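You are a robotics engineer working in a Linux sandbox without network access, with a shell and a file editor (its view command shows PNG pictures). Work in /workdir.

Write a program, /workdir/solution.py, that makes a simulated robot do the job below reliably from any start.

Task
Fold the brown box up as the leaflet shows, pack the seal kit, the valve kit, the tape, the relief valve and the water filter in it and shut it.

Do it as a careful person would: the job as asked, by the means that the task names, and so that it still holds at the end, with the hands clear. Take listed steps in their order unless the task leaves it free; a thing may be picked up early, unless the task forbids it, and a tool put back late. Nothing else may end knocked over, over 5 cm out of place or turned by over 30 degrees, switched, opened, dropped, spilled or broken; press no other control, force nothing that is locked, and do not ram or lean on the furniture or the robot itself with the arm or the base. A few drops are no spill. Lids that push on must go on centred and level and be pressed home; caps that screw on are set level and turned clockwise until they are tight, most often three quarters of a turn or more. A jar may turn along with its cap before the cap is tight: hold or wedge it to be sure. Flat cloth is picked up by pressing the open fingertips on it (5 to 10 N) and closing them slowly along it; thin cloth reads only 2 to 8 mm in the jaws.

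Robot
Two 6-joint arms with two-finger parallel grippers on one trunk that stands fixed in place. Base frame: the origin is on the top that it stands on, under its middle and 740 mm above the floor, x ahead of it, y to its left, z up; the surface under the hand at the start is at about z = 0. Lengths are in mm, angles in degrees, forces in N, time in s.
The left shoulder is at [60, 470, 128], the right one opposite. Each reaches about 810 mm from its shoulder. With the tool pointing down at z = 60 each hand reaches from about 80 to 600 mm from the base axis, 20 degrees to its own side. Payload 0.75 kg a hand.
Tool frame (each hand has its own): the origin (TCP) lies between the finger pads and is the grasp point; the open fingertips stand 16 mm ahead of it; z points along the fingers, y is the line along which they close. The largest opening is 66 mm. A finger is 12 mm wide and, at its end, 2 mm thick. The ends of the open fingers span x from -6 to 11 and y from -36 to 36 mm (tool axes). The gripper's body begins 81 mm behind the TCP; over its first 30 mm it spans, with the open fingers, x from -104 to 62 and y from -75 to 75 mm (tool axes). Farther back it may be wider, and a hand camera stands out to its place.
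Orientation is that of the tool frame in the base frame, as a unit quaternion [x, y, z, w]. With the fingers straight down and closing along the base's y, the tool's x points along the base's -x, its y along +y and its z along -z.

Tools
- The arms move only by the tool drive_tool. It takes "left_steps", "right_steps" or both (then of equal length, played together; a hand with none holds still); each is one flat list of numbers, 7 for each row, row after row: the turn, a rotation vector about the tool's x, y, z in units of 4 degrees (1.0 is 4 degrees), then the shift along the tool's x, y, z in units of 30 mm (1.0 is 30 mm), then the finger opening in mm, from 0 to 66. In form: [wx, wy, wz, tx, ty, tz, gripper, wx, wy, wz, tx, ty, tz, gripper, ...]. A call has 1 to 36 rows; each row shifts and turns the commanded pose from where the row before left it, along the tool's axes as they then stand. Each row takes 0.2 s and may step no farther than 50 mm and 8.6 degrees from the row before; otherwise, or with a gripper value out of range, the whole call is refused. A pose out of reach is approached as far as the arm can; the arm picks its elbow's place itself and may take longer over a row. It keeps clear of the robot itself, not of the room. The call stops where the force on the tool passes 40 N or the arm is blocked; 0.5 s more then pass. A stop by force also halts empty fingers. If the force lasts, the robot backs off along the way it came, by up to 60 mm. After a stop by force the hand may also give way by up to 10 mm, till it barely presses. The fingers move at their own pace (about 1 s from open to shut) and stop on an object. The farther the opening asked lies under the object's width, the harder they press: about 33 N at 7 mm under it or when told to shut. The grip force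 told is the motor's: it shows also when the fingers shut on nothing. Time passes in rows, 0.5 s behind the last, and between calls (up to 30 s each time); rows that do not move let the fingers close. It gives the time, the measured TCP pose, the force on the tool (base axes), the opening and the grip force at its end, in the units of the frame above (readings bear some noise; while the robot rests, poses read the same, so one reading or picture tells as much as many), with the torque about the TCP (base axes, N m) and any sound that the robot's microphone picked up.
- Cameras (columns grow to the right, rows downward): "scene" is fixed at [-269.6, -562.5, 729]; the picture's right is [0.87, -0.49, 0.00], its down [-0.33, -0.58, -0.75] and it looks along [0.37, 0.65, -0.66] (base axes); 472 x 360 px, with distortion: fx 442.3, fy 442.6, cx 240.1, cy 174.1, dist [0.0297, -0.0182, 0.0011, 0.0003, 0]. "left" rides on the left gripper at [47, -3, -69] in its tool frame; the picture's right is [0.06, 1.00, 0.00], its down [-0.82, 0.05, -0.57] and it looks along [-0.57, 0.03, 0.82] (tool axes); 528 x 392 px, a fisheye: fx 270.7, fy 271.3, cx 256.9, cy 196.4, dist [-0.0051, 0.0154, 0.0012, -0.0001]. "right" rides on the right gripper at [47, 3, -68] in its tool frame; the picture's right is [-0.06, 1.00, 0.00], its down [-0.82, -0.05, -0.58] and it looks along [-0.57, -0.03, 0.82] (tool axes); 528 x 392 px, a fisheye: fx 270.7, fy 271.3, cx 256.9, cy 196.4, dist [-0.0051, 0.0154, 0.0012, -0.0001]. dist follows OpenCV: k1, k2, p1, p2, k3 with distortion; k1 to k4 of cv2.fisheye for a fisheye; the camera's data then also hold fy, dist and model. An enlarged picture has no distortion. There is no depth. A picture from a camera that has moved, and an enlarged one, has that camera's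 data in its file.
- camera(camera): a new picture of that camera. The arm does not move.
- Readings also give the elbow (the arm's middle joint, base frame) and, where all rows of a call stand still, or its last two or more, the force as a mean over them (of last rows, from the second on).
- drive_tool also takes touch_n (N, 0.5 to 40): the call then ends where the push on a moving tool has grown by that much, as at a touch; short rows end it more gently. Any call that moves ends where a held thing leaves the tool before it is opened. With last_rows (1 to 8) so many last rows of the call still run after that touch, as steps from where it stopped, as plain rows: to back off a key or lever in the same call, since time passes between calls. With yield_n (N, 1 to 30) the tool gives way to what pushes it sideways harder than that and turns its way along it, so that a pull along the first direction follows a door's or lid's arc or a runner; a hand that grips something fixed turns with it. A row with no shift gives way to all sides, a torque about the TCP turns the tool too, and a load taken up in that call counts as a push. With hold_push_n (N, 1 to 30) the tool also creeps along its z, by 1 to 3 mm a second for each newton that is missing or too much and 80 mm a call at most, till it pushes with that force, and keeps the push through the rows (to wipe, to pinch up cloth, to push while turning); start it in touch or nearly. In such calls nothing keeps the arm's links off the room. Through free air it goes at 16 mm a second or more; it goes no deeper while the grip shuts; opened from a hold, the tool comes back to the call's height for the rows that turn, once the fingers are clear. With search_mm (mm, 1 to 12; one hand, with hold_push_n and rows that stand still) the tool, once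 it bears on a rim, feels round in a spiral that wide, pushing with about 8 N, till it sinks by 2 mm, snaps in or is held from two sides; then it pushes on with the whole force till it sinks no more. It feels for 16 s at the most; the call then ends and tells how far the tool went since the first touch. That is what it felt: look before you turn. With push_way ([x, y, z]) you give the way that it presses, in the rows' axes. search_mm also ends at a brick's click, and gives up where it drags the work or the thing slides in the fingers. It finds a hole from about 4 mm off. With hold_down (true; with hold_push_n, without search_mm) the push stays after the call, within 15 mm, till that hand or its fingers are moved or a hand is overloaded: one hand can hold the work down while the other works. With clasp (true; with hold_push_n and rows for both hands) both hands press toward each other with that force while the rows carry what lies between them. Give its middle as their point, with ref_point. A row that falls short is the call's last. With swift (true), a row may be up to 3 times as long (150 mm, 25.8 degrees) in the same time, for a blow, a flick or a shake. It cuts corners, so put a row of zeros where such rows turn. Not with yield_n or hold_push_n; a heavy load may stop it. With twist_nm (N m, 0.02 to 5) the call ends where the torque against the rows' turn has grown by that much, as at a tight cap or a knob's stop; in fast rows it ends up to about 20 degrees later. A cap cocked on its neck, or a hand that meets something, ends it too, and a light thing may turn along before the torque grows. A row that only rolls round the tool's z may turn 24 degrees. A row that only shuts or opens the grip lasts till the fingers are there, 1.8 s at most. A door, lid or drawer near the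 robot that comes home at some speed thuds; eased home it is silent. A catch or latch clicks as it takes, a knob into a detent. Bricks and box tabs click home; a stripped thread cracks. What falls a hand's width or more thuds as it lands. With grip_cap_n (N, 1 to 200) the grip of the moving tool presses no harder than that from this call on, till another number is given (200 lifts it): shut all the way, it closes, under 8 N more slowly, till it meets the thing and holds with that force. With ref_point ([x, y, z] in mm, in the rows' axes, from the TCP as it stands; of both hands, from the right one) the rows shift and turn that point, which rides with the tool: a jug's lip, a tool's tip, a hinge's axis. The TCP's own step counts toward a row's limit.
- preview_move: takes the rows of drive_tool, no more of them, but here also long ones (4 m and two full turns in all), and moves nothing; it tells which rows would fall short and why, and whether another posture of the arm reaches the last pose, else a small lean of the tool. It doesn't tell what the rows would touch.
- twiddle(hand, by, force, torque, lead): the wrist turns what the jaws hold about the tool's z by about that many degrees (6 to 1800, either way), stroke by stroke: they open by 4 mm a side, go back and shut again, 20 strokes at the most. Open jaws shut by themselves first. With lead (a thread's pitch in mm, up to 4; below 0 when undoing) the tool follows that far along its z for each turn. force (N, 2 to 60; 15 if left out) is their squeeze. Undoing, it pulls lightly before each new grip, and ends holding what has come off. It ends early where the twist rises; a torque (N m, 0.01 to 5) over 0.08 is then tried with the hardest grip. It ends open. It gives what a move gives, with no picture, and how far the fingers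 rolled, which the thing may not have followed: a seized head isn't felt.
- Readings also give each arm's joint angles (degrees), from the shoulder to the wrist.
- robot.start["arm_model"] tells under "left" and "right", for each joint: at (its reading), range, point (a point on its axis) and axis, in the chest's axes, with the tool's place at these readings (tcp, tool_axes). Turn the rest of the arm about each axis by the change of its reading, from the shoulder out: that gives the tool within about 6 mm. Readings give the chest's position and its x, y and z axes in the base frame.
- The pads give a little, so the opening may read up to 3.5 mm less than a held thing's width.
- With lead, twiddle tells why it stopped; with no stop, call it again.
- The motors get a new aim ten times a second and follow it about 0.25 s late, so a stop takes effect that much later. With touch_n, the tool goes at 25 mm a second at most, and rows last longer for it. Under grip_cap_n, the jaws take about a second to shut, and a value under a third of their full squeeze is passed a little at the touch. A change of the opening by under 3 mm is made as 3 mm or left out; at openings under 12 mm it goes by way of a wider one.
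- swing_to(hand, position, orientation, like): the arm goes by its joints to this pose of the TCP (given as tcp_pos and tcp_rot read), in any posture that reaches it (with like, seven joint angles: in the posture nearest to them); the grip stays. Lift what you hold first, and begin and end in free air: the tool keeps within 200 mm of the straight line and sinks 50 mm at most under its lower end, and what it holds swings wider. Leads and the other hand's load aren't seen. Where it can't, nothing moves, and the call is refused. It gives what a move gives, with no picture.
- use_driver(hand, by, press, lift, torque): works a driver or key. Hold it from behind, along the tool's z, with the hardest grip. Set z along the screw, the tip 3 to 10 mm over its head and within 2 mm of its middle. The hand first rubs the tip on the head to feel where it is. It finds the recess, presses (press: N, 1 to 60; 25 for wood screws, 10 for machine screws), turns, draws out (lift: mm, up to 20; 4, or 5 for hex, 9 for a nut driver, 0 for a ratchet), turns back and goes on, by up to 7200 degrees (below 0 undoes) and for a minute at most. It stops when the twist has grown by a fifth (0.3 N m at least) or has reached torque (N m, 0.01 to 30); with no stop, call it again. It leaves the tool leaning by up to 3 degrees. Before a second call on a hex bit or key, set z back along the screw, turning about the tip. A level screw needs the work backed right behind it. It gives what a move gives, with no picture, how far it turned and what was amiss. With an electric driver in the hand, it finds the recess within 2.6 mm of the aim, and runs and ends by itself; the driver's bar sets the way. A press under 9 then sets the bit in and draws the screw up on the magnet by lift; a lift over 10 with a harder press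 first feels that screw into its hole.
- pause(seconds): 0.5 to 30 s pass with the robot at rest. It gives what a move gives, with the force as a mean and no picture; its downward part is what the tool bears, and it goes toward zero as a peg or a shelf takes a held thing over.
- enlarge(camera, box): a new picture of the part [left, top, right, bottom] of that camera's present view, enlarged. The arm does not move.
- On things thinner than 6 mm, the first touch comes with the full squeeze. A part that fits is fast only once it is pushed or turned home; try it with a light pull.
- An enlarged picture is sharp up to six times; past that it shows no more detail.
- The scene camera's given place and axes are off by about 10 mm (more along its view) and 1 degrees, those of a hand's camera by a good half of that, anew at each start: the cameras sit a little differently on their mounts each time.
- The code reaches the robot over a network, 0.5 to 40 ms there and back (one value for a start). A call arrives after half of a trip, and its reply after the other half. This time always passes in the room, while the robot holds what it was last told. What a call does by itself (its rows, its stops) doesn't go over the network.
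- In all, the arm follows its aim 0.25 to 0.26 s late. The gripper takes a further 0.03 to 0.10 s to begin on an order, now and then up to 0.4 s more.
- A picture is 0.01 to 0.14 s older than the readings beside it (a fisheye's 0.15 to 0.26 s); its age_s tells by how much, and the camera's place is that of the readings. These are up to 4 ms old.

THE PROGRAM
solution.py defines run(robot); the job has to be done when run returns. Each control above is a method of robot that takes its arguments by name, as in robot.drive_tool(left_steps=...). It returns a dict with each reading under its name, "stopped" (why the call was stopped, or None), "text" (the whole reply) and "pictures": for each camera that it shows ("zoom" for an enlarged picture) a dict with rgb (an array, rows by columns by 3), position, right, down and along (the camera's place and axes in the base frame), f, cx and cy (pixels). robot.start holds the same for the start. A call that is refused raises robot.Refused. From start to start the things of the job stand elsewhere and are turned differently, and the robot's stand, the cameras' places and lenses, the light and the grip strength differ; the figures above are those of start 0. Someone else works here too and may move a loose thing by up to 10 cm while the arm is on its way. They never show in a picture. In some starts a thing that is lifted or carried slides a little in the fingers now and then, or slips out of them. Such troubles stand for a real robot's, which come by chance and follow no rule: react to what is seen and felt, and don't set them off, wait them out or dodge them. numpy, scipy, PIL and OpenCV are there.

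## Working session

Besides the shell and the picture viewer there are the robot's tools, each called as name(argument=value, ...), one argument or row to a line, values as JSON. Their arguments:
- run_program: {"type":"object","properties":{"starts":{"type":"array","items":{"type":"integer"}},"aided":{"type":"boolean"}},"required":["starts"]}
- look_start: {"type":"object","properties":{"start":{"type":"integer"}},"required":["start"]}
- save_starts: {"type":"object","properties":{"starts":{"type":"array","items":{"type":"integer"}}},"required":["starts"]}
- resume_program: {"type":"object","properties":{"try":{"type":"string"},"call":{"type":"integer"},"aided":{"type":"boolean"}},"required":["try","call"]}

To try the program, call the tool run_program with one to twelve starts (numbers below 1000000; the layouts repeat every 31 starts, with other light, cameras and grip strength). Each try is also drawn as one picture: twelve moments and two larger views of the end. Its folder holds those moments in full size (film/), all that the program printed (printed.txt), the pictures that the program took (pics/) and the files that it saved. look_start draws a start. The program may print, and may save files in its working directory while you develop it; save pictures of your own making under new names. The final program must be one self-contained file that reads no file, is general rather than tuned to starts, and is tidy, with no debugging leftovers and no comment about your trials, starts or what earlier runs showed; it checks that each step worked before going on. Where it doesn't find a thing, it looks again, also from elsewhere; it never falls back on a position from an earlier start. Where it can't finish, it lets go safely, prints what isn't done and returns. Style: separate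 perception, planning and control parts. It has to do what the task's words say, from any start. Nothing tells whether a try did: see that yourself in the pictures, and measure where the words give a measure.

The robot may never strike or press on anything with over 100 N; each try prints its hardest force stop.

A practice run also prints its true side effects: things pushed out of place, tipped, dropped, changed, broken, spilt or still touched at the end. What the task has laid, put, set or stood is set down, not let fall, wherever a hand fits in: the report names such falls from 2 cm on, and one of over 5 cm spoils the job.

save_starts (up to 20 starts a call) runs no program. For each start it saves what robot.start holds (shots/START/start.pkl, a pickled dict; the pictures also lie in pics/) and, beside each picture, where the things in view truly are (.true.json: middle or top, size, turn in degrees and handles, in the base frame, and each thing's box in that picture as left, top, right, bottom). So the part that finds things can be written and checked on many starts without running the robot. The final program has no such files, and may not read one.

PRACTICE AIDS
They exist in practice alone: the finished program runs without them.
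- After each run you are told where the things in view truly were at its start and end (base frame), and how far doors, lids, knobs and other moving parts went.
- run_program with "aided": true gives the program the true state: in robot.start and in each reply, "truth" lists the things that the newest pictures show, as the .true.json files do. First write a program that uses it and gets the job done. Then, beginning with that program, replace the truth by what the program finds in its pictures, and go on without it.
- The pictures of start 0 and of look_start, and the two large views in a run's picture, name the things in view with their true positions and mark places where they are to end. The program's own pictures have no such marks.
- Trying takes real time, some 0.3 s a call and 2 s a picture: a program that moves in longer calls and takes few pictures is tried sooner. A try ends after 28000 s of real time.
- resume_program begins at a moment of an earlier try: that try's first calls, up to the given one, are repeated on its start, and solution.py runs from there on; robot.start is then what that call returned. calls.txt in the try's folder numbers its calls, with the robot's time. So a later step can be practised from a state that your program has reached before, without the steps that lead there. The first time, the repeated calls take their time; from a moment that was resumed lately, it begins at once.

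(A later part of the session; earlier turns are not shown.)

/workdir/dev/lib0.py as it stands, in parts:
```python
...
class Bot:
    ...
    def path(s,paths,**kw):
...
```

```bash
cd /workdir; wc -l src/*
```

```text
   141 src/a_geometry.py
   226 src/b_models.py
   479 src/c_perception.py
   488 src/e_planning.py
   238 src/f_control.py
   290 src/g_cell.py
   749 src/h_job.py
  2611 total
```

```bash
cd /workdir && head -5 runs/075_start631/calls.txt | cut -c1-300; wc -l runs/075_start631/calls.txt; cat src/h_job.py
```

```text
1 3.9 s swing_to
2 4.8 s swing_to
3 8.7 s drive_tool
4 13.9 s drive_tool
5 15.0 s pause
621 runs/075_start631/calls.txt


# ======================================================================================
# The job
# ======================================================================================

@dataclass(frozen=True)
class Step:
    """A part of the job: what puts the box in place for it, what does it, and the creases in doubt if it fails."""
    name: str
    place: Callable
    act: Callable
    doubtful: list


class Job:
    """The steps of the leaflet, the packing and the shutting."""

    BRACE = vec(-0.55, -0.55, 0)        # the holding hand's push for each newton of the folding hand's
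    REAR_SPOTS = [vec(x, y, CARD) for x in (-55, -30, 0, 30, 55) for y in (20, 35, 45)]
    # The angle to lift to, the squeeze on the edge at the start and at the end, and the same for the fingers' lean.
    SIDE_LIFTS = ((23, (23, 20), (3, -8)), (46, (20, 12), (6, 5)), (23, (26, 23), (0, -9)), (46, (24, 12), (6, 2)),
                  (23, (29, 26), (3, -8)), (46, (24, 12), (8, 8)))
    LIFTING_LEANS = ((8, 8), (6, 6), (-5, -5), (4, 4), (3, -8), (0, 0))
    LOWERING_STYLES = list(itertools.product((1, -1), (10, 0), (0, -10, 10, -20, 20)))
    LOCKED = {"front": 90, "rim": 82, "inner": 98}

    def __init__(self, cell):
        self.cell = cell
        self.mirror = np.sign(cell.back.kinematics.shoulder[1])
        self.far, self.near = ("right", "left") if self.mirror > 0 else ("left", "right")
        self.packed = {}        # places of the spares that are in, in the box's frame
        self.balked = set()     # spares that have met something above the box's floor

    @property
    def box(self):
        return self.cell.box

    def expect(self, angles):
        self.cell.room.box = self.box.folded(angles)

    def station(self, x, y, yaw):
        """The box at a place that is given as for a lid that points to the robot's left."""
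        yaw = self.box.yaw + wrap(90 - self.mirror * (90 - yaw) - self.box.yaw)
        return replace(self.box, x=x, y=self.mirror * y, yaw=yaw)

    def take_stand(self, styles, motion, spots, press, boxes, spared, folders=None):
        """Brings one hand over the start of a motion while the other presses the base down at one of the spots.

        Gives the hand that is to move and the style of motion that suits it.
        """
        cell, motions, plans = self.cell, [motion(style) for style in styles], []
        brace = max((self.BRACE * aim.force for aim in motions[0]), key=np.linalg.norm)
        forces = (ZERO, 0.25 * brace - 1.4 * press * Z, 0.75 * brace - 1.3 * press * Z)
        for folder in folders or (cell.back, cell.front):
            holder = cell.other(folder)
            holds = pressing_aims(boxes[0], spots, holder.kinematics.shoulder)
            holding = [[replace(aim, force=force) for force in forces] for aim in holds]
            merit, chosen, hold = best_pair(cell.assess(folder, motions, boxes[:1]),
                                            cell.assess(holder, holding, boxes, spared))
            plans.append((merit, chosen, folder, holder, holds[hold]))
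            if merit > 12:
                break
        merit, chosen, folder, holder, hold = max(plans, key=lambda plan: plan[0])
        if merit < -6:
            raise Trouble("the hands have no room to work together")
        cell.approach({folder: motions[chosen][0], holder: hold.moved(20 * Z)})
        self.hold(holder, carried(hold, boxes[0], self.box), press)
        return folder, styles[chosen]

    @staticmethod
    def hold(holder, aim, press):
        pressing = holder.relieved(aim.moved(ZERO, force=-press * Z))
        holder.follow([aim.moved(3 * Z), aim.moved(ZERO, speed=20), pressing], leeway=25)

    def bear_down(self, holder, press):
        """Presses harder until the force is read: an arm that is stretched out gives more than otherwise."""
        self.cell.wait()
        lacking = np.clip(1.3 * (press - holder.read("wrist_force")[2]), 0, 14)
        holder.follow([holder.relieved(replace(holder.aim, force=(holder.aim.force[2] - lacking) * Z))], leeway=25)
        show(holder, "bears", "x")

    @staticmethod
    def spots_facing(side):
        """Places on the base in line with a push on the middle of a side."""
        return [PANELS[side].spot(-inside, 0, CARD) for inside in (105, 120, 135, 150)]

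    @staticmethod
    def check_grip(arm, name, least=0.8, most=6.0):
        if not least < arm.read("finger_gap") < most:
            raise Trouble(f"the {name} is not between the fingers")

    def work(self, folder, aims, speed=60.0):
        """Moves the folding hand while the holding hand leans against its push, as far as it has strength and room."""
        holder, steps, against = self.cell.other(folder), folder.steps_along(aims, speed), []
        for q, aim in steps:
            outline = folder.outline_at(q, folder.gap, aim.force)
            for share in (1, 0.92, 0.85, 0.77, 0.7, 0.55, 0.4, 0.2):
                braced = replace(holder.aim, force=holder.aim.force * Z + share * self.BRACE * aim.force)
                apart = holder.outline_at(holder.q, holder.gap, braced.force).apart(outline)
                if holder.strength(braced) >= 1 and apart > 1:
                    break
            note("brace", share, once=share == 1)
            against.append((holder.q, holder.relieved(braced)))
        return play({folder: steps, holder: against})

    @staticmethod
    def withdraw(heights):
        """Lifts hands straight up to the given heights."""
        play({arm: arm.steps_along([arm.aim.moved(ZERO), arm.aim.moved(max(0, z - arm.aim.point[2]) * Z)], 100)
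              for arm, z in heights.items()})

    def lift_edge(self, folder, aims):
        """Runs `lifting_aims` at the height at which the finger feels the table, and lets go."""
        folder.follow([aims[0].moved(5 * Z), aims[0]])
        level = np.clip(folder.miss()[2], -2, 3) * Z
        show(folder, "down")
        self.work(folder, [replace(aims[1], point=aims[1].point + level)])
        show(folder, "push")
        self.work(folder, [replace(aim, point=aim.point + level) for aim in aims[2:]])
        show(folder, "lift")
        self.work(folder, [aim.moved(12 * unit(aims[0].point - aims[1].point)) for aim in aims[:3:-1]], 90)

    def overfold(self, folder, name, style):
        """Pushes a side far over, holds it until the crease has set and backs off along the same way."""
        aims, outward = folding_aims(self.box, name, *style, 156), self.box.axes @ vec(*PANELS[name].outward, 0)
        folder.follow([aims[0].moved(9 * outward + 14 * Z)], rest=3)
        self.work(folder, [aims[0].moved(5 * outward, speed=40)] + aims)
        show(folder, "over")
        unloaded = folder.bias
        for _ in range(3):
            self.cell.wait(2)
            folder.trim()
            self.work(folder, aims[-1:])
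        show(folder, "held")
        self.expect({name: 91, **{ear: -36 for ear in PANELS if PANELS[ear].parent == name}})
        aims = folding_aims(self.box, name, *style, 156)
        self.work(folder, [aim.moved(4 * outward) for aim in aims[::-3]] + [aims[0].moved(12 * outward + 30 * Z)], 90)
        folder.bias = unloaded

    def draw(self, spot, goal):
        """The back hand presses on a spot of the flat blank and draws it along."""
        cell, arm, box = self.cell, self.cell.back, self.box
        holds = pressing_aims(box, [spot], arm.kinematics.shoulder)
        merits, _ = cell.assess(arm, [[aim, carried(aim, box, goal)] for aim in holds])
        note("draw", round(merits.max(), 1), vec(goal.x, goal.y, goal.yaw))
        hold = holds[merits.argmax()]
        cell.approach({arm: hold.moved(20 * Z), cell.front: cell.resting(cell.front)})
        self.hold(arm, hold, 18)
        there = carried(hold, box, goal)
        arm.follow([replace(there, force=6 * unit(there.point - hold.point) - 18 * Z)], 30, rest=2)
        show(arm, "drawn")
        self.withdraw({arm: 90})
        cell.room.box = goal
        cell.measure(slack=12)

    def draw_out(self):
        """Brings the flat blank to where both hands have room for its far side."""
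        room, spot = self.cell.room, vec(125 * self.mirror, 55, CARD)
        askew = self.station(0, 0, 0).yaw - self.box.yaw
        if self.mirror * askew > 13:
            goal = slewed(self.box, spot, 0.7 * askew)
            if room.things_distance(EDGES.place(goal)[0]).min() > 16:
                self.draw(spot, goal)
        for _ in range(3):
            box = self.box
            wish = self.station(np.clip(box.x, 94, 200), np.clip(self.mirror * box.y, 60, 180), 0)
            goal = flat_berth(room, replace(wish, yaw=box.yaw), f"{self.far} side")
            if box.off(goal) < 15 and -10 < box.x - goal.x < 8:
                return
            self.draw(box.local(goal.at(*BLANK_MIDDLE)), goal)

    def lift_side(self, name):
        """Short lifts that roll with the edge start the crease; once the edge rests off the table, a long one holds."""
        cell = self.cell

        def lifting(side, angle, squeeze, leans):
            flat = self.box.folded({name: np.clip(self.box.angles[name], 0, angle / 8)})
            push = lifting_aims(flat, name, name, side, angle, (1, 1), leans)[1]
            return lifting_aims(flat, name, name, side, angle, np.minimum(squeeze, cell.back.strength(push)), leans)

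        def motion(side):
            first, second = (lifting(side, *lift) for lift in self.SIDE_LIFTS[:2])
            return [first[0].moved(28 * Z)] + first[::9] + second[::9]

        folder, side = self.take_stand((1, -1), motion, self.spots_facing(name), 30, [self.box], [], [cell.back])
        self.bear_down(cell.front, 27)
        cell.measure()
        for lift in self.SIDE_LIFTS:
            self.lift_edge(folder, lifting(side, *lift))
            self.expect({name: 0.38 * lift[0]})
            cell.measure([name])
            if lift[0] > 30 and self.box.angles[name] > 11:
                self.withdraw({cell.front: 25, folder: 60})
                return
        raise Trouble(f"the {name} does not rise")

    def fold_side(self, name):
        """Leaflet step 2."""
        cell = self.cell
        if self.box.angles[name] < 11:
            self.lift_side(name)

        def motion(style):
            aims = folding_aims(self.box, name, *style, 156)[::3]
            return [aims[0].moved(12 * self.box.axes @ vec(*PANELS[name].outward, 0) + 28 * Z)] + aims

        folder, style = self.take_stand(list(itertools.product((0, -15, 15), (1, -1))), motion, self.spots_facing(name),
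                                        27, [self.box, self.box.folded({name: 156})], [])
        for enough in (82, 62, 62):
            self.overfold(folder, name, style)
            cell.measure([name])
            if self.box.angles[name] > enough:
                self.expect({name: 92})
                self.withdraw({cell.other(folder): 25, folder: 75})
                return
        raise Trouble(f"the {name} does not stand")

    def fold_ear(self, name):
        """Leaflet step 3."""
        cell, wall = self.cell, PANELS[name].parent
        up = vec(*PANELS[wall].outward, 0)

        def plan(index):
            box = self.box.folded({name: max(0, self.box.angles[name])})
            grip = pinching_aims(box, name, [PANELS[name].spot(44, 0) + 7 * up], -up)[index]
            out, inner = box.directions(name)
            return (grip.moved(-24 * inner - 8 * out, gap=OPEN), replace(grip, gap=40.0),
                    [carried(grip, box, there, name) for there in passing(box, {name: 154}, 23)])

        def motion(index):
            astride, _, turning = plan(index)
            return [astride.backed(40)] + turning[:1] + turning[2::4]

        spots = [vec(x, y, CARD) for x in (-45, 0, 45) for y in (-165, -110, -50, 0, 50, 110)]
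        folder, index = self.take_stand(range(10), motion, spots, 18,
                                        [self.box.folded({name: angle}) for angle in (0, 154)], STANDING)
        astride, grip, turning = plan(index)
        folder.follow([astride.backed(30), astride, grip])
        folder.grip(0, grip_cap_n=10)
        show(folder, "grip")
        self.expect({name: (max(0, self.box.angles[name]) + 45) % 135})     # where to feel for it next, if it is lost
        self.check_grip(folder, name)
        level = np.clip(folder.miss()[2], 0, 5)
        turning = [aim.moved((level + 2.5) * sin(aim.box.angles[name]) * Z) for aim in turning]
        self.work(folder, turning)
        cell.wait(6)
        show(folder, "held")
        self.check_grip(folder, name)
        self.expect({name: 89})
        folder.follow([aim for aim in turning[::-1] if aim.box.angles[name] > 88])
        folder.grip(26, grip_cap_n=200)
        folder.follow([folder.aim.backed(45)], 100)
        self.withdraw({cell.other(folder): 25})
        cell.measure()

    def lift_front(self):
        """Leaflet step 4."""
        cell = self.cell
        if sliding_room(cell.room, self.box, vec(self.box.x, self.box.y, self.box.yaw)[None], FRONT)[0] < 6:
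            self.slide_to(170, 200, 0, FRONT, 6)

        def lifting(box, side, lean=(8, 8)):
            if box.point("inner", free_edge("inner"))[2] < 11:
                return lifting_aims(box.folded({"front": 0}), "front", "inner", side, 42, (14, 9), lean)
            return lifting_aims(box, "front", "inner", side, 84, (5, 0), (26, 26), OPEN)

        def motion(side):
            aims = lifting(self.box, side)
            return [aims[0].moved(25 * Z)] + aims[::4] + lifting(self.box.folded({"front": 9}), side)[::4]

        folder, side = self.take_stand((1, -1), motion, self.REAR_SPOTS, 22, [self.box], STANDING, [cell.front])
        for lean in self.LIFTING_LEANS:
            self.lift_edge(folder, lifting(self.box, side, lean))
            self.expect({"front": 40 if folder.gap else 9})
            cell.measure(["front"])
            if self.box.angles["front"] > 30:
                self.withdraw({cell.back: 70, folder: 75})
                return
        raise Trouble("the front wall does not rise")

    def roll_front(self):
        """Leaflet steps 5 and 6."""
        cell, outward = self.cell, self.box.axes @ -Y

        def motion(side):
            return [rolling_aims(self.box, side)[0].moved(16 * outward + 5 * Z)] + rolling_aims(self.box, side)[::3]

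        folder, side = self.take_stand((1, -1), motion, self.REAR_SPOTS, 22, [self.box], STANDING, [cell.front])
        cell.measure([], ["front"])
        aims = rolling_aims(self.box, side)
        folder.follow([aims[0].moved(7 * outward)])
        self.work(folder, aims[:6])
        self.work(folder, aims[6:], 30)
        show(folder, "rolled")
        self.expect(self.LOCKED)
        clicks = 0
        for lean in (0, 9) * 5:
            if clicks < 2:
                clicks += folder.follow([latching_aim(self.box, side, lean)], 8, rest=2).count("click")
< truncated lines 307-441 >
...r, "swept")
        self.work(folder, aims[4:])
        cell.wait(6)
        show(folder, f"flat {folder.read('finger_gap')} {folder.read('finger_force')}")
        self.check_grip(folder, name, most=9)
        folder.grip(22)
        self.work(folder, [aim.moved(ZERO) for aim in aims[3::-1]])
        show(folder, "out")
        self.expect({name: 101})
        cell.measure([name], ["back", "lid"])
        if self.box.angles[name] < 80:
            raise Trouble(f"the {name} has sprung back")

    def turn_flap(self, goals, seconds, resting):
        """Takes the flap to one of these sets of angles, the earlier the better."""
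        cell, folder, box = self.cell, self.cell.back, self.box

        def plan(style):
            along, index, goal = style
            grip = pinching_aims(box, "flap", [vec(along, 316, 0)], -Y, (0, -18, 18))[index]
            return replace(grip, gap=50.0), passing(box, goals[goal], 16)

        def motion(style):
            grip, stages = plan(style)
            return [grip.backed(40)] + [carried(grip, box, there, "flap") for there in stages[::3]]

        styles = list(itertools.product((0, -45, 45), range(6), range(len(goals))))
        grip, stages = plan(cell.choose(folder, styles, motion, costs=[0.8 * goal for _, _, goal in styles]))
        cell.travel({folder: grip.backed(40)})
        folder.trim()
        self.turn_panel(folder, "flap", grip, stages, seconds, resting, pull=7)
        cell.measure(["lid"])

    def fold_flap(self):
        """Leaflet step 8, second half. The lid is laid back meanwhile, which spares the wrist."""
        cell = self.cell
        self.press_base()
        self.turn_flap([{"flap": 112, "back": back} for back in (30, 22, 12)], 6,
                       {"flap": 62, "back": self.box.angles["back"]})
        if self.box.angles["flap"] < 35:
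            raise Trouble("the flap has sprung back")
        cell.front.follow([cell.front.aim.moved(ZERO), cell.front.aim.backed(40)])
        cell.travel({cell.back: cell.resting(cell.back)})

    def reach_for(self, name, place):
        """Brings the open front hand over a spare and looks again from there; gives the aim to take it at."""
        cell, arm = self.cell, self.cell.front

        def taking(side):
            return taking_aim(place, cell.room.level(place), side, min(OPEN, SPARES[name].size[1] + 20),
                              arm.kinematics.shoulder)

        for _ in range(4):
            place = replace(place, yaw=self.box.yaw + 90) if name == "tape" else place
            side = cell.choose(arm, (1, -1), lambda side: [taking(side).backed(75), taking(side).backed(40)], HINGES)
            cell.travel({arm: taking(side).backed(75, gap=OPEN)})
            arm.trim()
            cell.wait()
            seen = cell.spot_spare(name, [cell.look(arm)], place, 110)
            if not seen:
                place = cell.hunt_spare(name)
                continue
            before, place = place, replace(seen, yaw=place.yaw + (name != "tape") * wrap(seen.yaw - place.yaw, 180))
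            if place.off(before) < 25:
                return taking(side)
        raise Trouble(f"the {name} does not stay under the hand")

    def stow(self, name):
        """Carries the held spare to its berth and sets it down; gives the berth in the base frame."""
        cell, arm, width = self.cell, self.cell.front, SPARES[name].size[1]
        berth = free_berth(name, self.packed)

        def motion(side):
            put = taking_aim(self.box.carrying(berth), CARD, side, width + 8, arm.kinematics.shoulder)
            return [put.backed(by, gap=None) for by in (70, 12, 0)]

        for _ in range(3):
            planned, arm.load = self.box, None
            side = cell.choose(arm, (1, -1), lambda side: [replace(aim, gap=width + 8) for aim in motion(side)], HINGES)
            arm.load = SPARES[name]
            cell.travel({arm: motion(side)[0]})
            cell.measure(slack=2)
            self.check_grip(arm, name, width - 8, width + 8)
            if self.box.off(planned) < 12:
                break
        self.lower_load(motion(side)[2])
        if arm.miss()[2] > 10 and name not in self.balked:
            self.balked.add(name)
            raise Trouble(f"the {name} does not come down to the floor")
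        self.leave_load()
        return self.box.carrying(berth)

    def lower_load(self, put):
        arm = self.cell.front
        arm.trim()
        arm.follow([put.backed(70), put.backed(12)])
        arm.trim()
        arm.follow([put], 20)

    def leave_load(self):
        arm = self.cell.front
        above, arm.load = arm.aim.backed(70, gap=None), None
        show(arm, "put", "x")
        arm.grip(min(OPEN, arm.read("finger_gap") + 10), grip_cap_n=200)
        arm.follow([above], 100, rest=1)

    def pack(self, name):
        cell, arm, width = self.cell, self.cell.front, SPARES[name].size[1]
        place = cell.find_spare(name)
        if wall_room(name, self.box.within(place)) < 0:
            take = self.reach_for(name, place)
            arm.follow([take.backed(40), take.backed(25), replace(take, speed=40)], 100)
            arm.grip(0, grip_cap_n=20)
            show(arm, "took", "x")
            self.check_grip(arm, name, width - 8, width + 8)
            arm.load = SPARES[name]
            arm.shift(50 * Z, 100, gap=None)
            try:
                berth = self.stow(name)
            except Trouble:
                if arm.load and arm.grip(0) > width - 8:
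                    arm.shift(max(0, 70 - arm.aim.point[2]) * Z, gap=None)
                    cell.travel({arm: take.backed(70, gap=None)})
                    self.lower_load(replace(take, gap=None))
                    self.leave_load()
                raise
            place = cell.spot_spare(name, [cell.look(arm)], berth, 20, 0.35) or cell.hunt_spare(name)
            if not cell.room.holds(place):
                raise Trouble(f"the {name} is not in the box")
        self.packed[name] = self.box.within(place)

    def prop_lid(self):
        """Takes a lid that lies too low for a finger to get behind it up by its flap."""
        self.take_front()
        self.turn_flap([{"flap": 52, "lid": 8, "back": back} for back in (70, 60, 50, 40)], 2,
                       {"flap": 60, "lid": 11, "back": 32})
        self.leave_front()

    def tuck_lid(self):
        """The back hand lowers the lid; the front hand backs the box up, then bends the flap in."""
        cell, presser, tucker = self.cell, self.cell.back, self.cell.front
        cell.travel({tucker: cell.resting(tucker)})
        cell.measure([], ["back", "lid"])
        if self.box.lid_slope < 32:
            self.prop_lid()

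        def lowering():
            return passing(self.box, {"back": 90}, 5) + passing(self.box.folded({"back": 90}), {"lid": 64}, 9)[1:]

        def tucking():
            bending = passing(lowering()[-1], {"flap": 112}, 7)
            return bending + passing(bending[-1], {"lid": 80, "flap": 104}, 5)[1:]

        def stop(style):
            return Aim(self.box.at(0, -89, 38), self.box.axes @ facing(turn(X, style[0]) @ -Z, style[1] * X), 50.0)

        stand = cell.choose(tucker, list(itertools.product((45, 38, 56, 31), (1, -1))), lambda style: [
            replace(stop(style), box=lowering()[-1])] + tucking_aims(tucking(), stop(style).tool)[::3])
        style = cell.choose(presser, self.LOWERING_STYLES, lambda style: lowering_aims(lowering(), *style))
        behind = 20 * self.box.axes @ Y + 22 * (self.box.lid_slope > 90) * Z
        cell.approach({presser: lowering_aims(lowering(), *style)[0].moved(behind), tucker: stop(stand).backed(20)})
        tucker.follow([stop(stand)], 40)
        aims = lowering_aims(lowering(), *style)
        presser.follow(aims[:5], 40)
        show(presser, "part")
        if not cell.shows(lowering()[4]):
            raise Trouble("the lid has not come along")
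        for part in (aims[5:9], aims[9:12], aims[12:]):
            presser.trim()
            presser.follow(part, 40)
            show(presser, "part")
        presser.trim()
        cell.room.box = lowering()[-1]
        tucker.follow([stop(stand).backed(40), tucking_aims(tucking(), tucker.aim.tool)[0].backed(35)])
        tucker.trim()
        cell.measure([], ["lid", "flap"])
        aims = tucking_aims(tucking(), tucker.aim.tool)
        tucker.follow(aims[:7], 25)
        show(tucker, "tucked")
        together({tucker: aims[7:], presser: lowering_aims(tucking()[7:], *style)}, 20)
        show(presser, "in")
        tucker.shift(-30 * self.box.axes @ Y + 15 * Z)
        self.expect({"back": 90, "lid": 84, "flap": 92})
        return style

    def shut(self):
        """Leaflet step 9."""
        cell, presser = self.cell, self.cell.back

        def home(style):
            return lowering_aims([self.box.folded({"back": 90, "lid": 91})], *style)[0]

        if self.box.lid_slope < 167:
            style = self.tuck_lid()
        else:
            style = cell.choose(presser, self.LOWERING_STYLES, lambda style: [home(style)])
            cell.approach({presser: home(style).moved(65 * Z + 8 * self.box.axes @ Y)})
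            presser.shift(-40 * Z)
        for push in (0, 5):
            presser.follow([replace(home(style), force=home(style).force - push * Z)], 20, rest=2)
            show(presser, "home")
            if presser.miss()[2] < 1.5:
                break
        self.expect({"back": 89, "lid": 91, "flap": 90})
        presser.follow([presser.aim.moved(ZERO), presser.aim.backed(70)], 30)
        cell.rest()
        cell.wait(5)
        cell.measure(["lid"])
        if self.box.lid_slope < 175:
            raise Trouble("the lid is not down")

    def slide_to(self, x, y, yaw, rising, slack):
        """Slides the box by its far side to where the `rising` panels have room, unless it is about there."""
        cell, arm, wall = self.cell, self.cell.back, f"{self.far} side"
        goal = berth(cell.room, self.station(x, y, yaw), STANDING + rising)
        if self.box.off(goal) < slack:
            return
        places = sliding_way(cell.room, goal, [name for name in HINGES
                                               if self.box.point(name, PANELS[name].spot(30, 0))[2] > 4])

        def motion(index):
            grip = pinching_aims(self.box, wall, [PANELS[wall].spot(31, along) for along in (0, -30, 30)],
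                                 -vec(*PANELS[wall].outward, 0))[index]
            sliding = [carried(grip, self.box, there.folded({wall: 94}), wall) for there in places]
            return [grip.backed(45), grip] + sliding

        index = cell.assess(arm, [motion(index) for index in range(30)])[0].argmax()
        cell.approach({arm: motion(index)[0], cell.front: cell.resting(cell.front)})
        above, grip, *way = motion(index)
        arm.follow([above.backed(-10), grip])
        arm.grip(0)
        self.check_grip(arm, wall)
        arm.follow([aim.moved(Z, gap=None) for aim in (grip, *way)], 70)
        show(arm, "slid")
        arm.grip(grip.gap)
        cell.room.box = goal
        arm.follow([arm.aim.backed(45)], 100)
        cell.measure(slack=8)
        if self.box.off(goal) > 16:
            raise Trouble("the box has not come along")

    def carry_to(self, x, y, yaw, slack):
        """Takes the box by its front wall and slides it to a place, unless it is within the slack of it."""
        cell, arm = self.cell, self.cell.front
        goal = berth(cell.room, self.station(x, y, yaw), HINGES)
        if self.box.off(goal) < slack:
            return
        cell.let_go(arm)
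        cell.travel({cell.back: cell.resting(cell.back)})
        self.take_front()
        for _ in range(3):
            arm.follow([carried(arm.aim, self.box, there) for there in sliding_way(cell.room, goal, HINGES)], 30)
            cell.room.box = goal
            cell.measure(slack=8)
            if self.box.off(goal) < 7:
                break
        self.leave_front()
        cell.measure([], ["back", "lid"])
        if self.box.off(goal) > 20:
            raise Trouble("the box has not come along")

    def steps(self):
        near, far = self.near, self.far
        ears = [f"{near} front ear", f"{near} back ear", f"{far} back ear", f"{far} front ear"]
        clear_of_mast = partial(self.slide_to, 168, 220, 0, [])
        clear_of_arm = partial(self.slide_to, 175, 30, 5, HINGES)
        turned, square = partial(self.carry_to, 170, 36, 11), partial(self.carry_to, 175, 30, 4)
        return [Step(f"fold the {far} side up", self.draw_out, partial(self.fold_side, f"{far} side"), [f"{far} side"]),
                Step(f"fold the {near} side up", partial(clear_of_mast, 12), partial(self.fold_side, f"{near} side"),
                     [f"{near} side"]),
                *[Step(f"fold the {ear} in", partial(clear_of_mast, 40), partial(self.fold_ear, ear), [])
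                  for ear in ears],
                Step("fold the front wall up", partial(clear_of_mast, 50), self.lift_front, ["front"]),
                Step("roll the front wall over and lock it", partial(clear_of_arm, 15), self.roll_front, FRONT),
                Step("fold the back wall up", partial(clear_of_arm, 15), self.raise_back, ["lid"]),
                *[Step(f"fold the {side} wing in", partial(turned, slack), partial(self.fold_wing, f"{side} wing"),
                       ["lid", f"{side} wing"]) for side, slack in ((near, 11), (far, 20))],
                Step("fold the flap in", partial(square, 12), self.fold_flap, ["lid"]),
                *[Step(f"pack the {name}", partial(square, 22), partial(self.pack, name), []) for name in SPARES],
                Step("shut the lid", partial(square, 25), self.shut, ["lid"])]

    def attempt(self, step, tries=5):
        """Runs a step. Where it fails, lets go, looks at the box from there and from afar, and runs it again."""
        for left in reversed(range(tries)):
            try:
                step.place()
                return step.act()
            except Trouble as trouble:
                trace(trouble)
                if not left:
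                    raise
                print(f"Trying again: {trouble}.")
                self.cell.let_go(*self.cell.arms.values())
                self.cell.measure(step.doubtful, slack=8)
                with suppress(Trouble):
                    self.cell.rest()
                    self.cell.measure(step.doubtful, slack=8)


def run(robot):
    cell = Cell(robot)
    undone = ["fold the box", "pack it", "shut it"]
    try:
        cell.get_ready()
        job = Job(cell)
        undone = [step.name for step in job.steps()]
        for step in job.steps():
            job.attempt(step)
            undone.remove(step.name)
        print("The box is folded, packed and shut.")
    except Trouble as trouble:
        cell.let_go(*cell.arms.values())
        with suppress(Trouble):
            cell.rest()
        print(f"Stopped because {trouble}. Not done: {'; '.join(undone)}.")
```

```bash
cd /workdir && python3 - <<'E'
import glob,cv2,numpy as np
ims=[]
for d in sorted(glob.glob('runs/075_start*')):
    z=sorted(glob.glob(d+'/pics/*_zoom.png'))[-1]
    im=cv2.resize(cv2.imread(z),(400,305))
    cv2.putText(im,d[-3:],(5,20),0,.7,(0,255,255),2)
    ims.append(im)
cv2.imwrite('view/end075.png',np.vstack([np.hstack(ims[i:i+4]) for i in (0,4,8)]))
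E
```

```text
(no output)
```

View /workdir/view/end075.png

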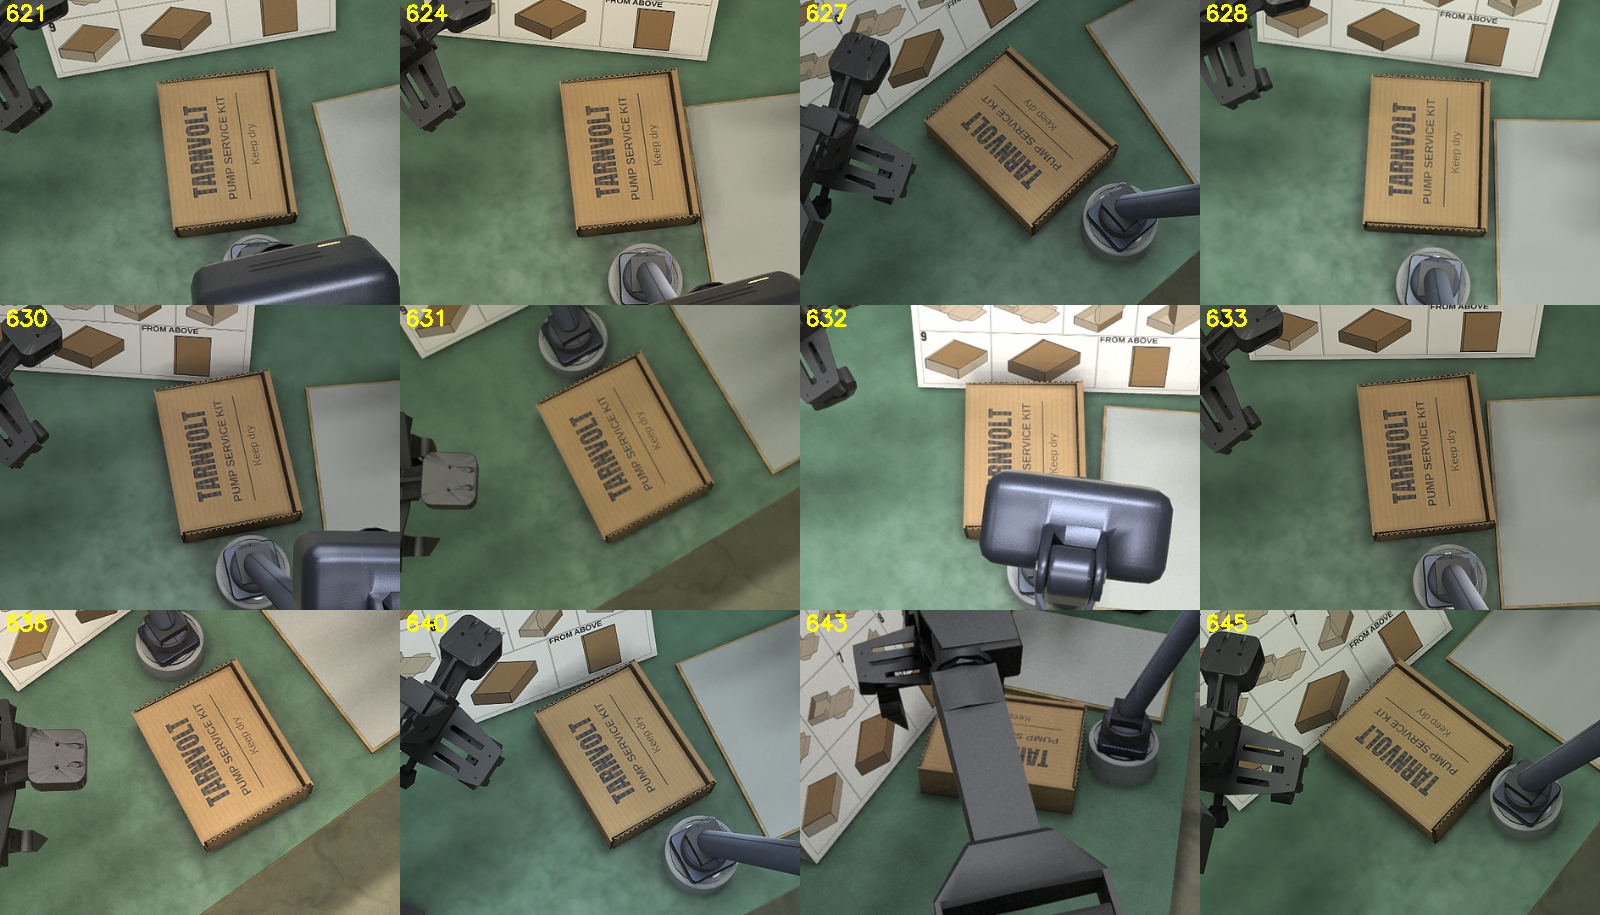

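```bash
cd /workdir && python3 - <<'E'
import glob,cv2,numpy as np,os,re
ims=[]
for d in sorted(glob.glob('runs/075_start*')):
    names=sorted(os.path.basename(p)[:-4] for p in glob.glob(d+'/pics/*.png'))
    nums={int(n.split('_')[0]):n for n in names}
    # last hand picture that stands alone (the look after the last spare)
    alone=[k for k in nums if k-1 not in nums and k+1 not in nums and 'zoom' not in nums[k]]
    k=max(alone)
    im=cv2.resize(cv2.imread(f'{d}/pics/{nums[k]}.png'),(440,327))
    cv2.putText(im,d[-3:]+' '+nums[k],(5,20),0,.7,(0,255,255),2)
    ims.append(im)
cv2.imwrite('view/packed075.png',np.vstack([np.hstack(ims[i:i+4]) for i in (0,4,8)]))
E
```

```text
(no output)
```

View /workdir/view/packed075.png

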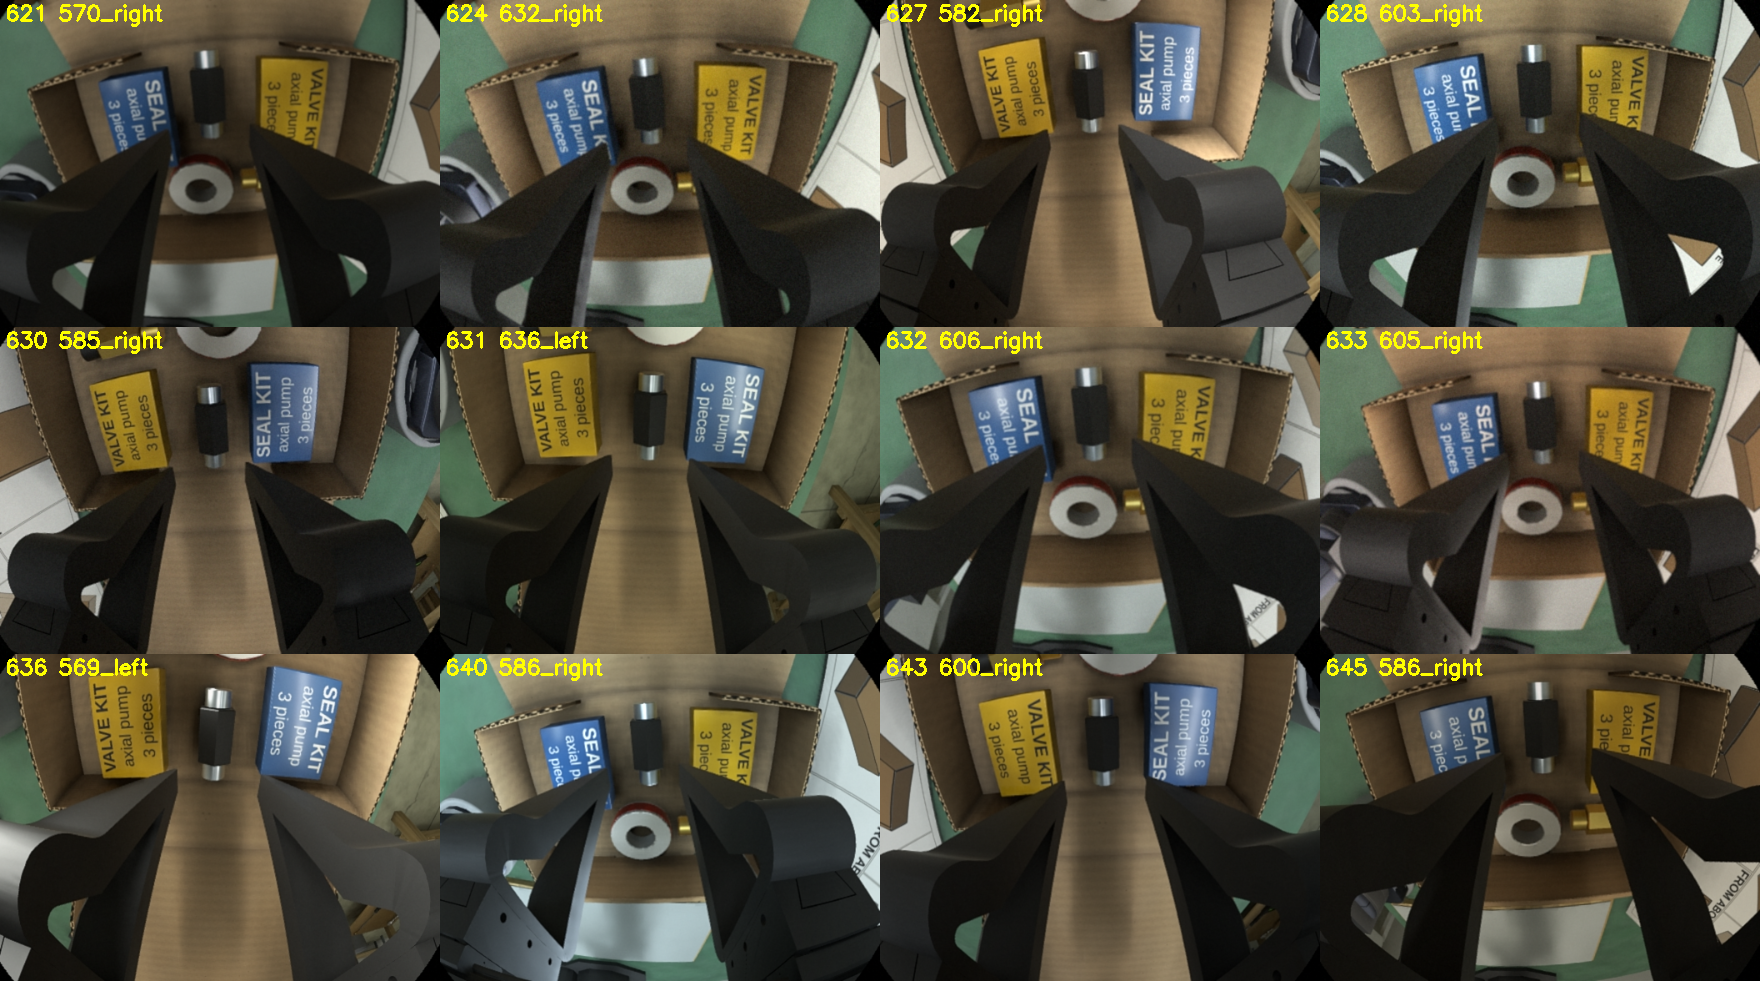

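```bash
cd /workdir && python3 - <<'E'
import glob,cv2,numpy as np,os,re
rows=[]
for s in (627,630,631,636,643):
    d=f'runs/075_start{s}'
    names=sorted(os.path.basename(p)[:-4] for p in glob.glob(d+'/pics/*.png'))
    nums={int(n.split('_')[0]):n for n in names}
    k=max(k for k in nums if k-1 not in nums and k+1 not in nums and 'zoom' not in nums[k])
    z=min(j for j in nums if j>k and 'zoom' in nums[j])
    col=[]
    for j in (z,z-1,z-2):
        im=cv2.resize(cv2.imread(f'{d}/pics/{nums[j]}.png'),(380,285))
        cv2.putText(im,f'{s} '+nums[j],(5,20),0,.7,(0,255,255),2)
        col.append(im)
    rows.append(np.vstack(col))
cv2.imwrite('view/packed075b.png',np.hstack(rows))
E
grep -v "drive_tool$\|camera$\|enlarge$\|pause$\|swing_to$" runs/075_start631/calls.txt | cut -c1-200 | head
```

```text
(no output)
```

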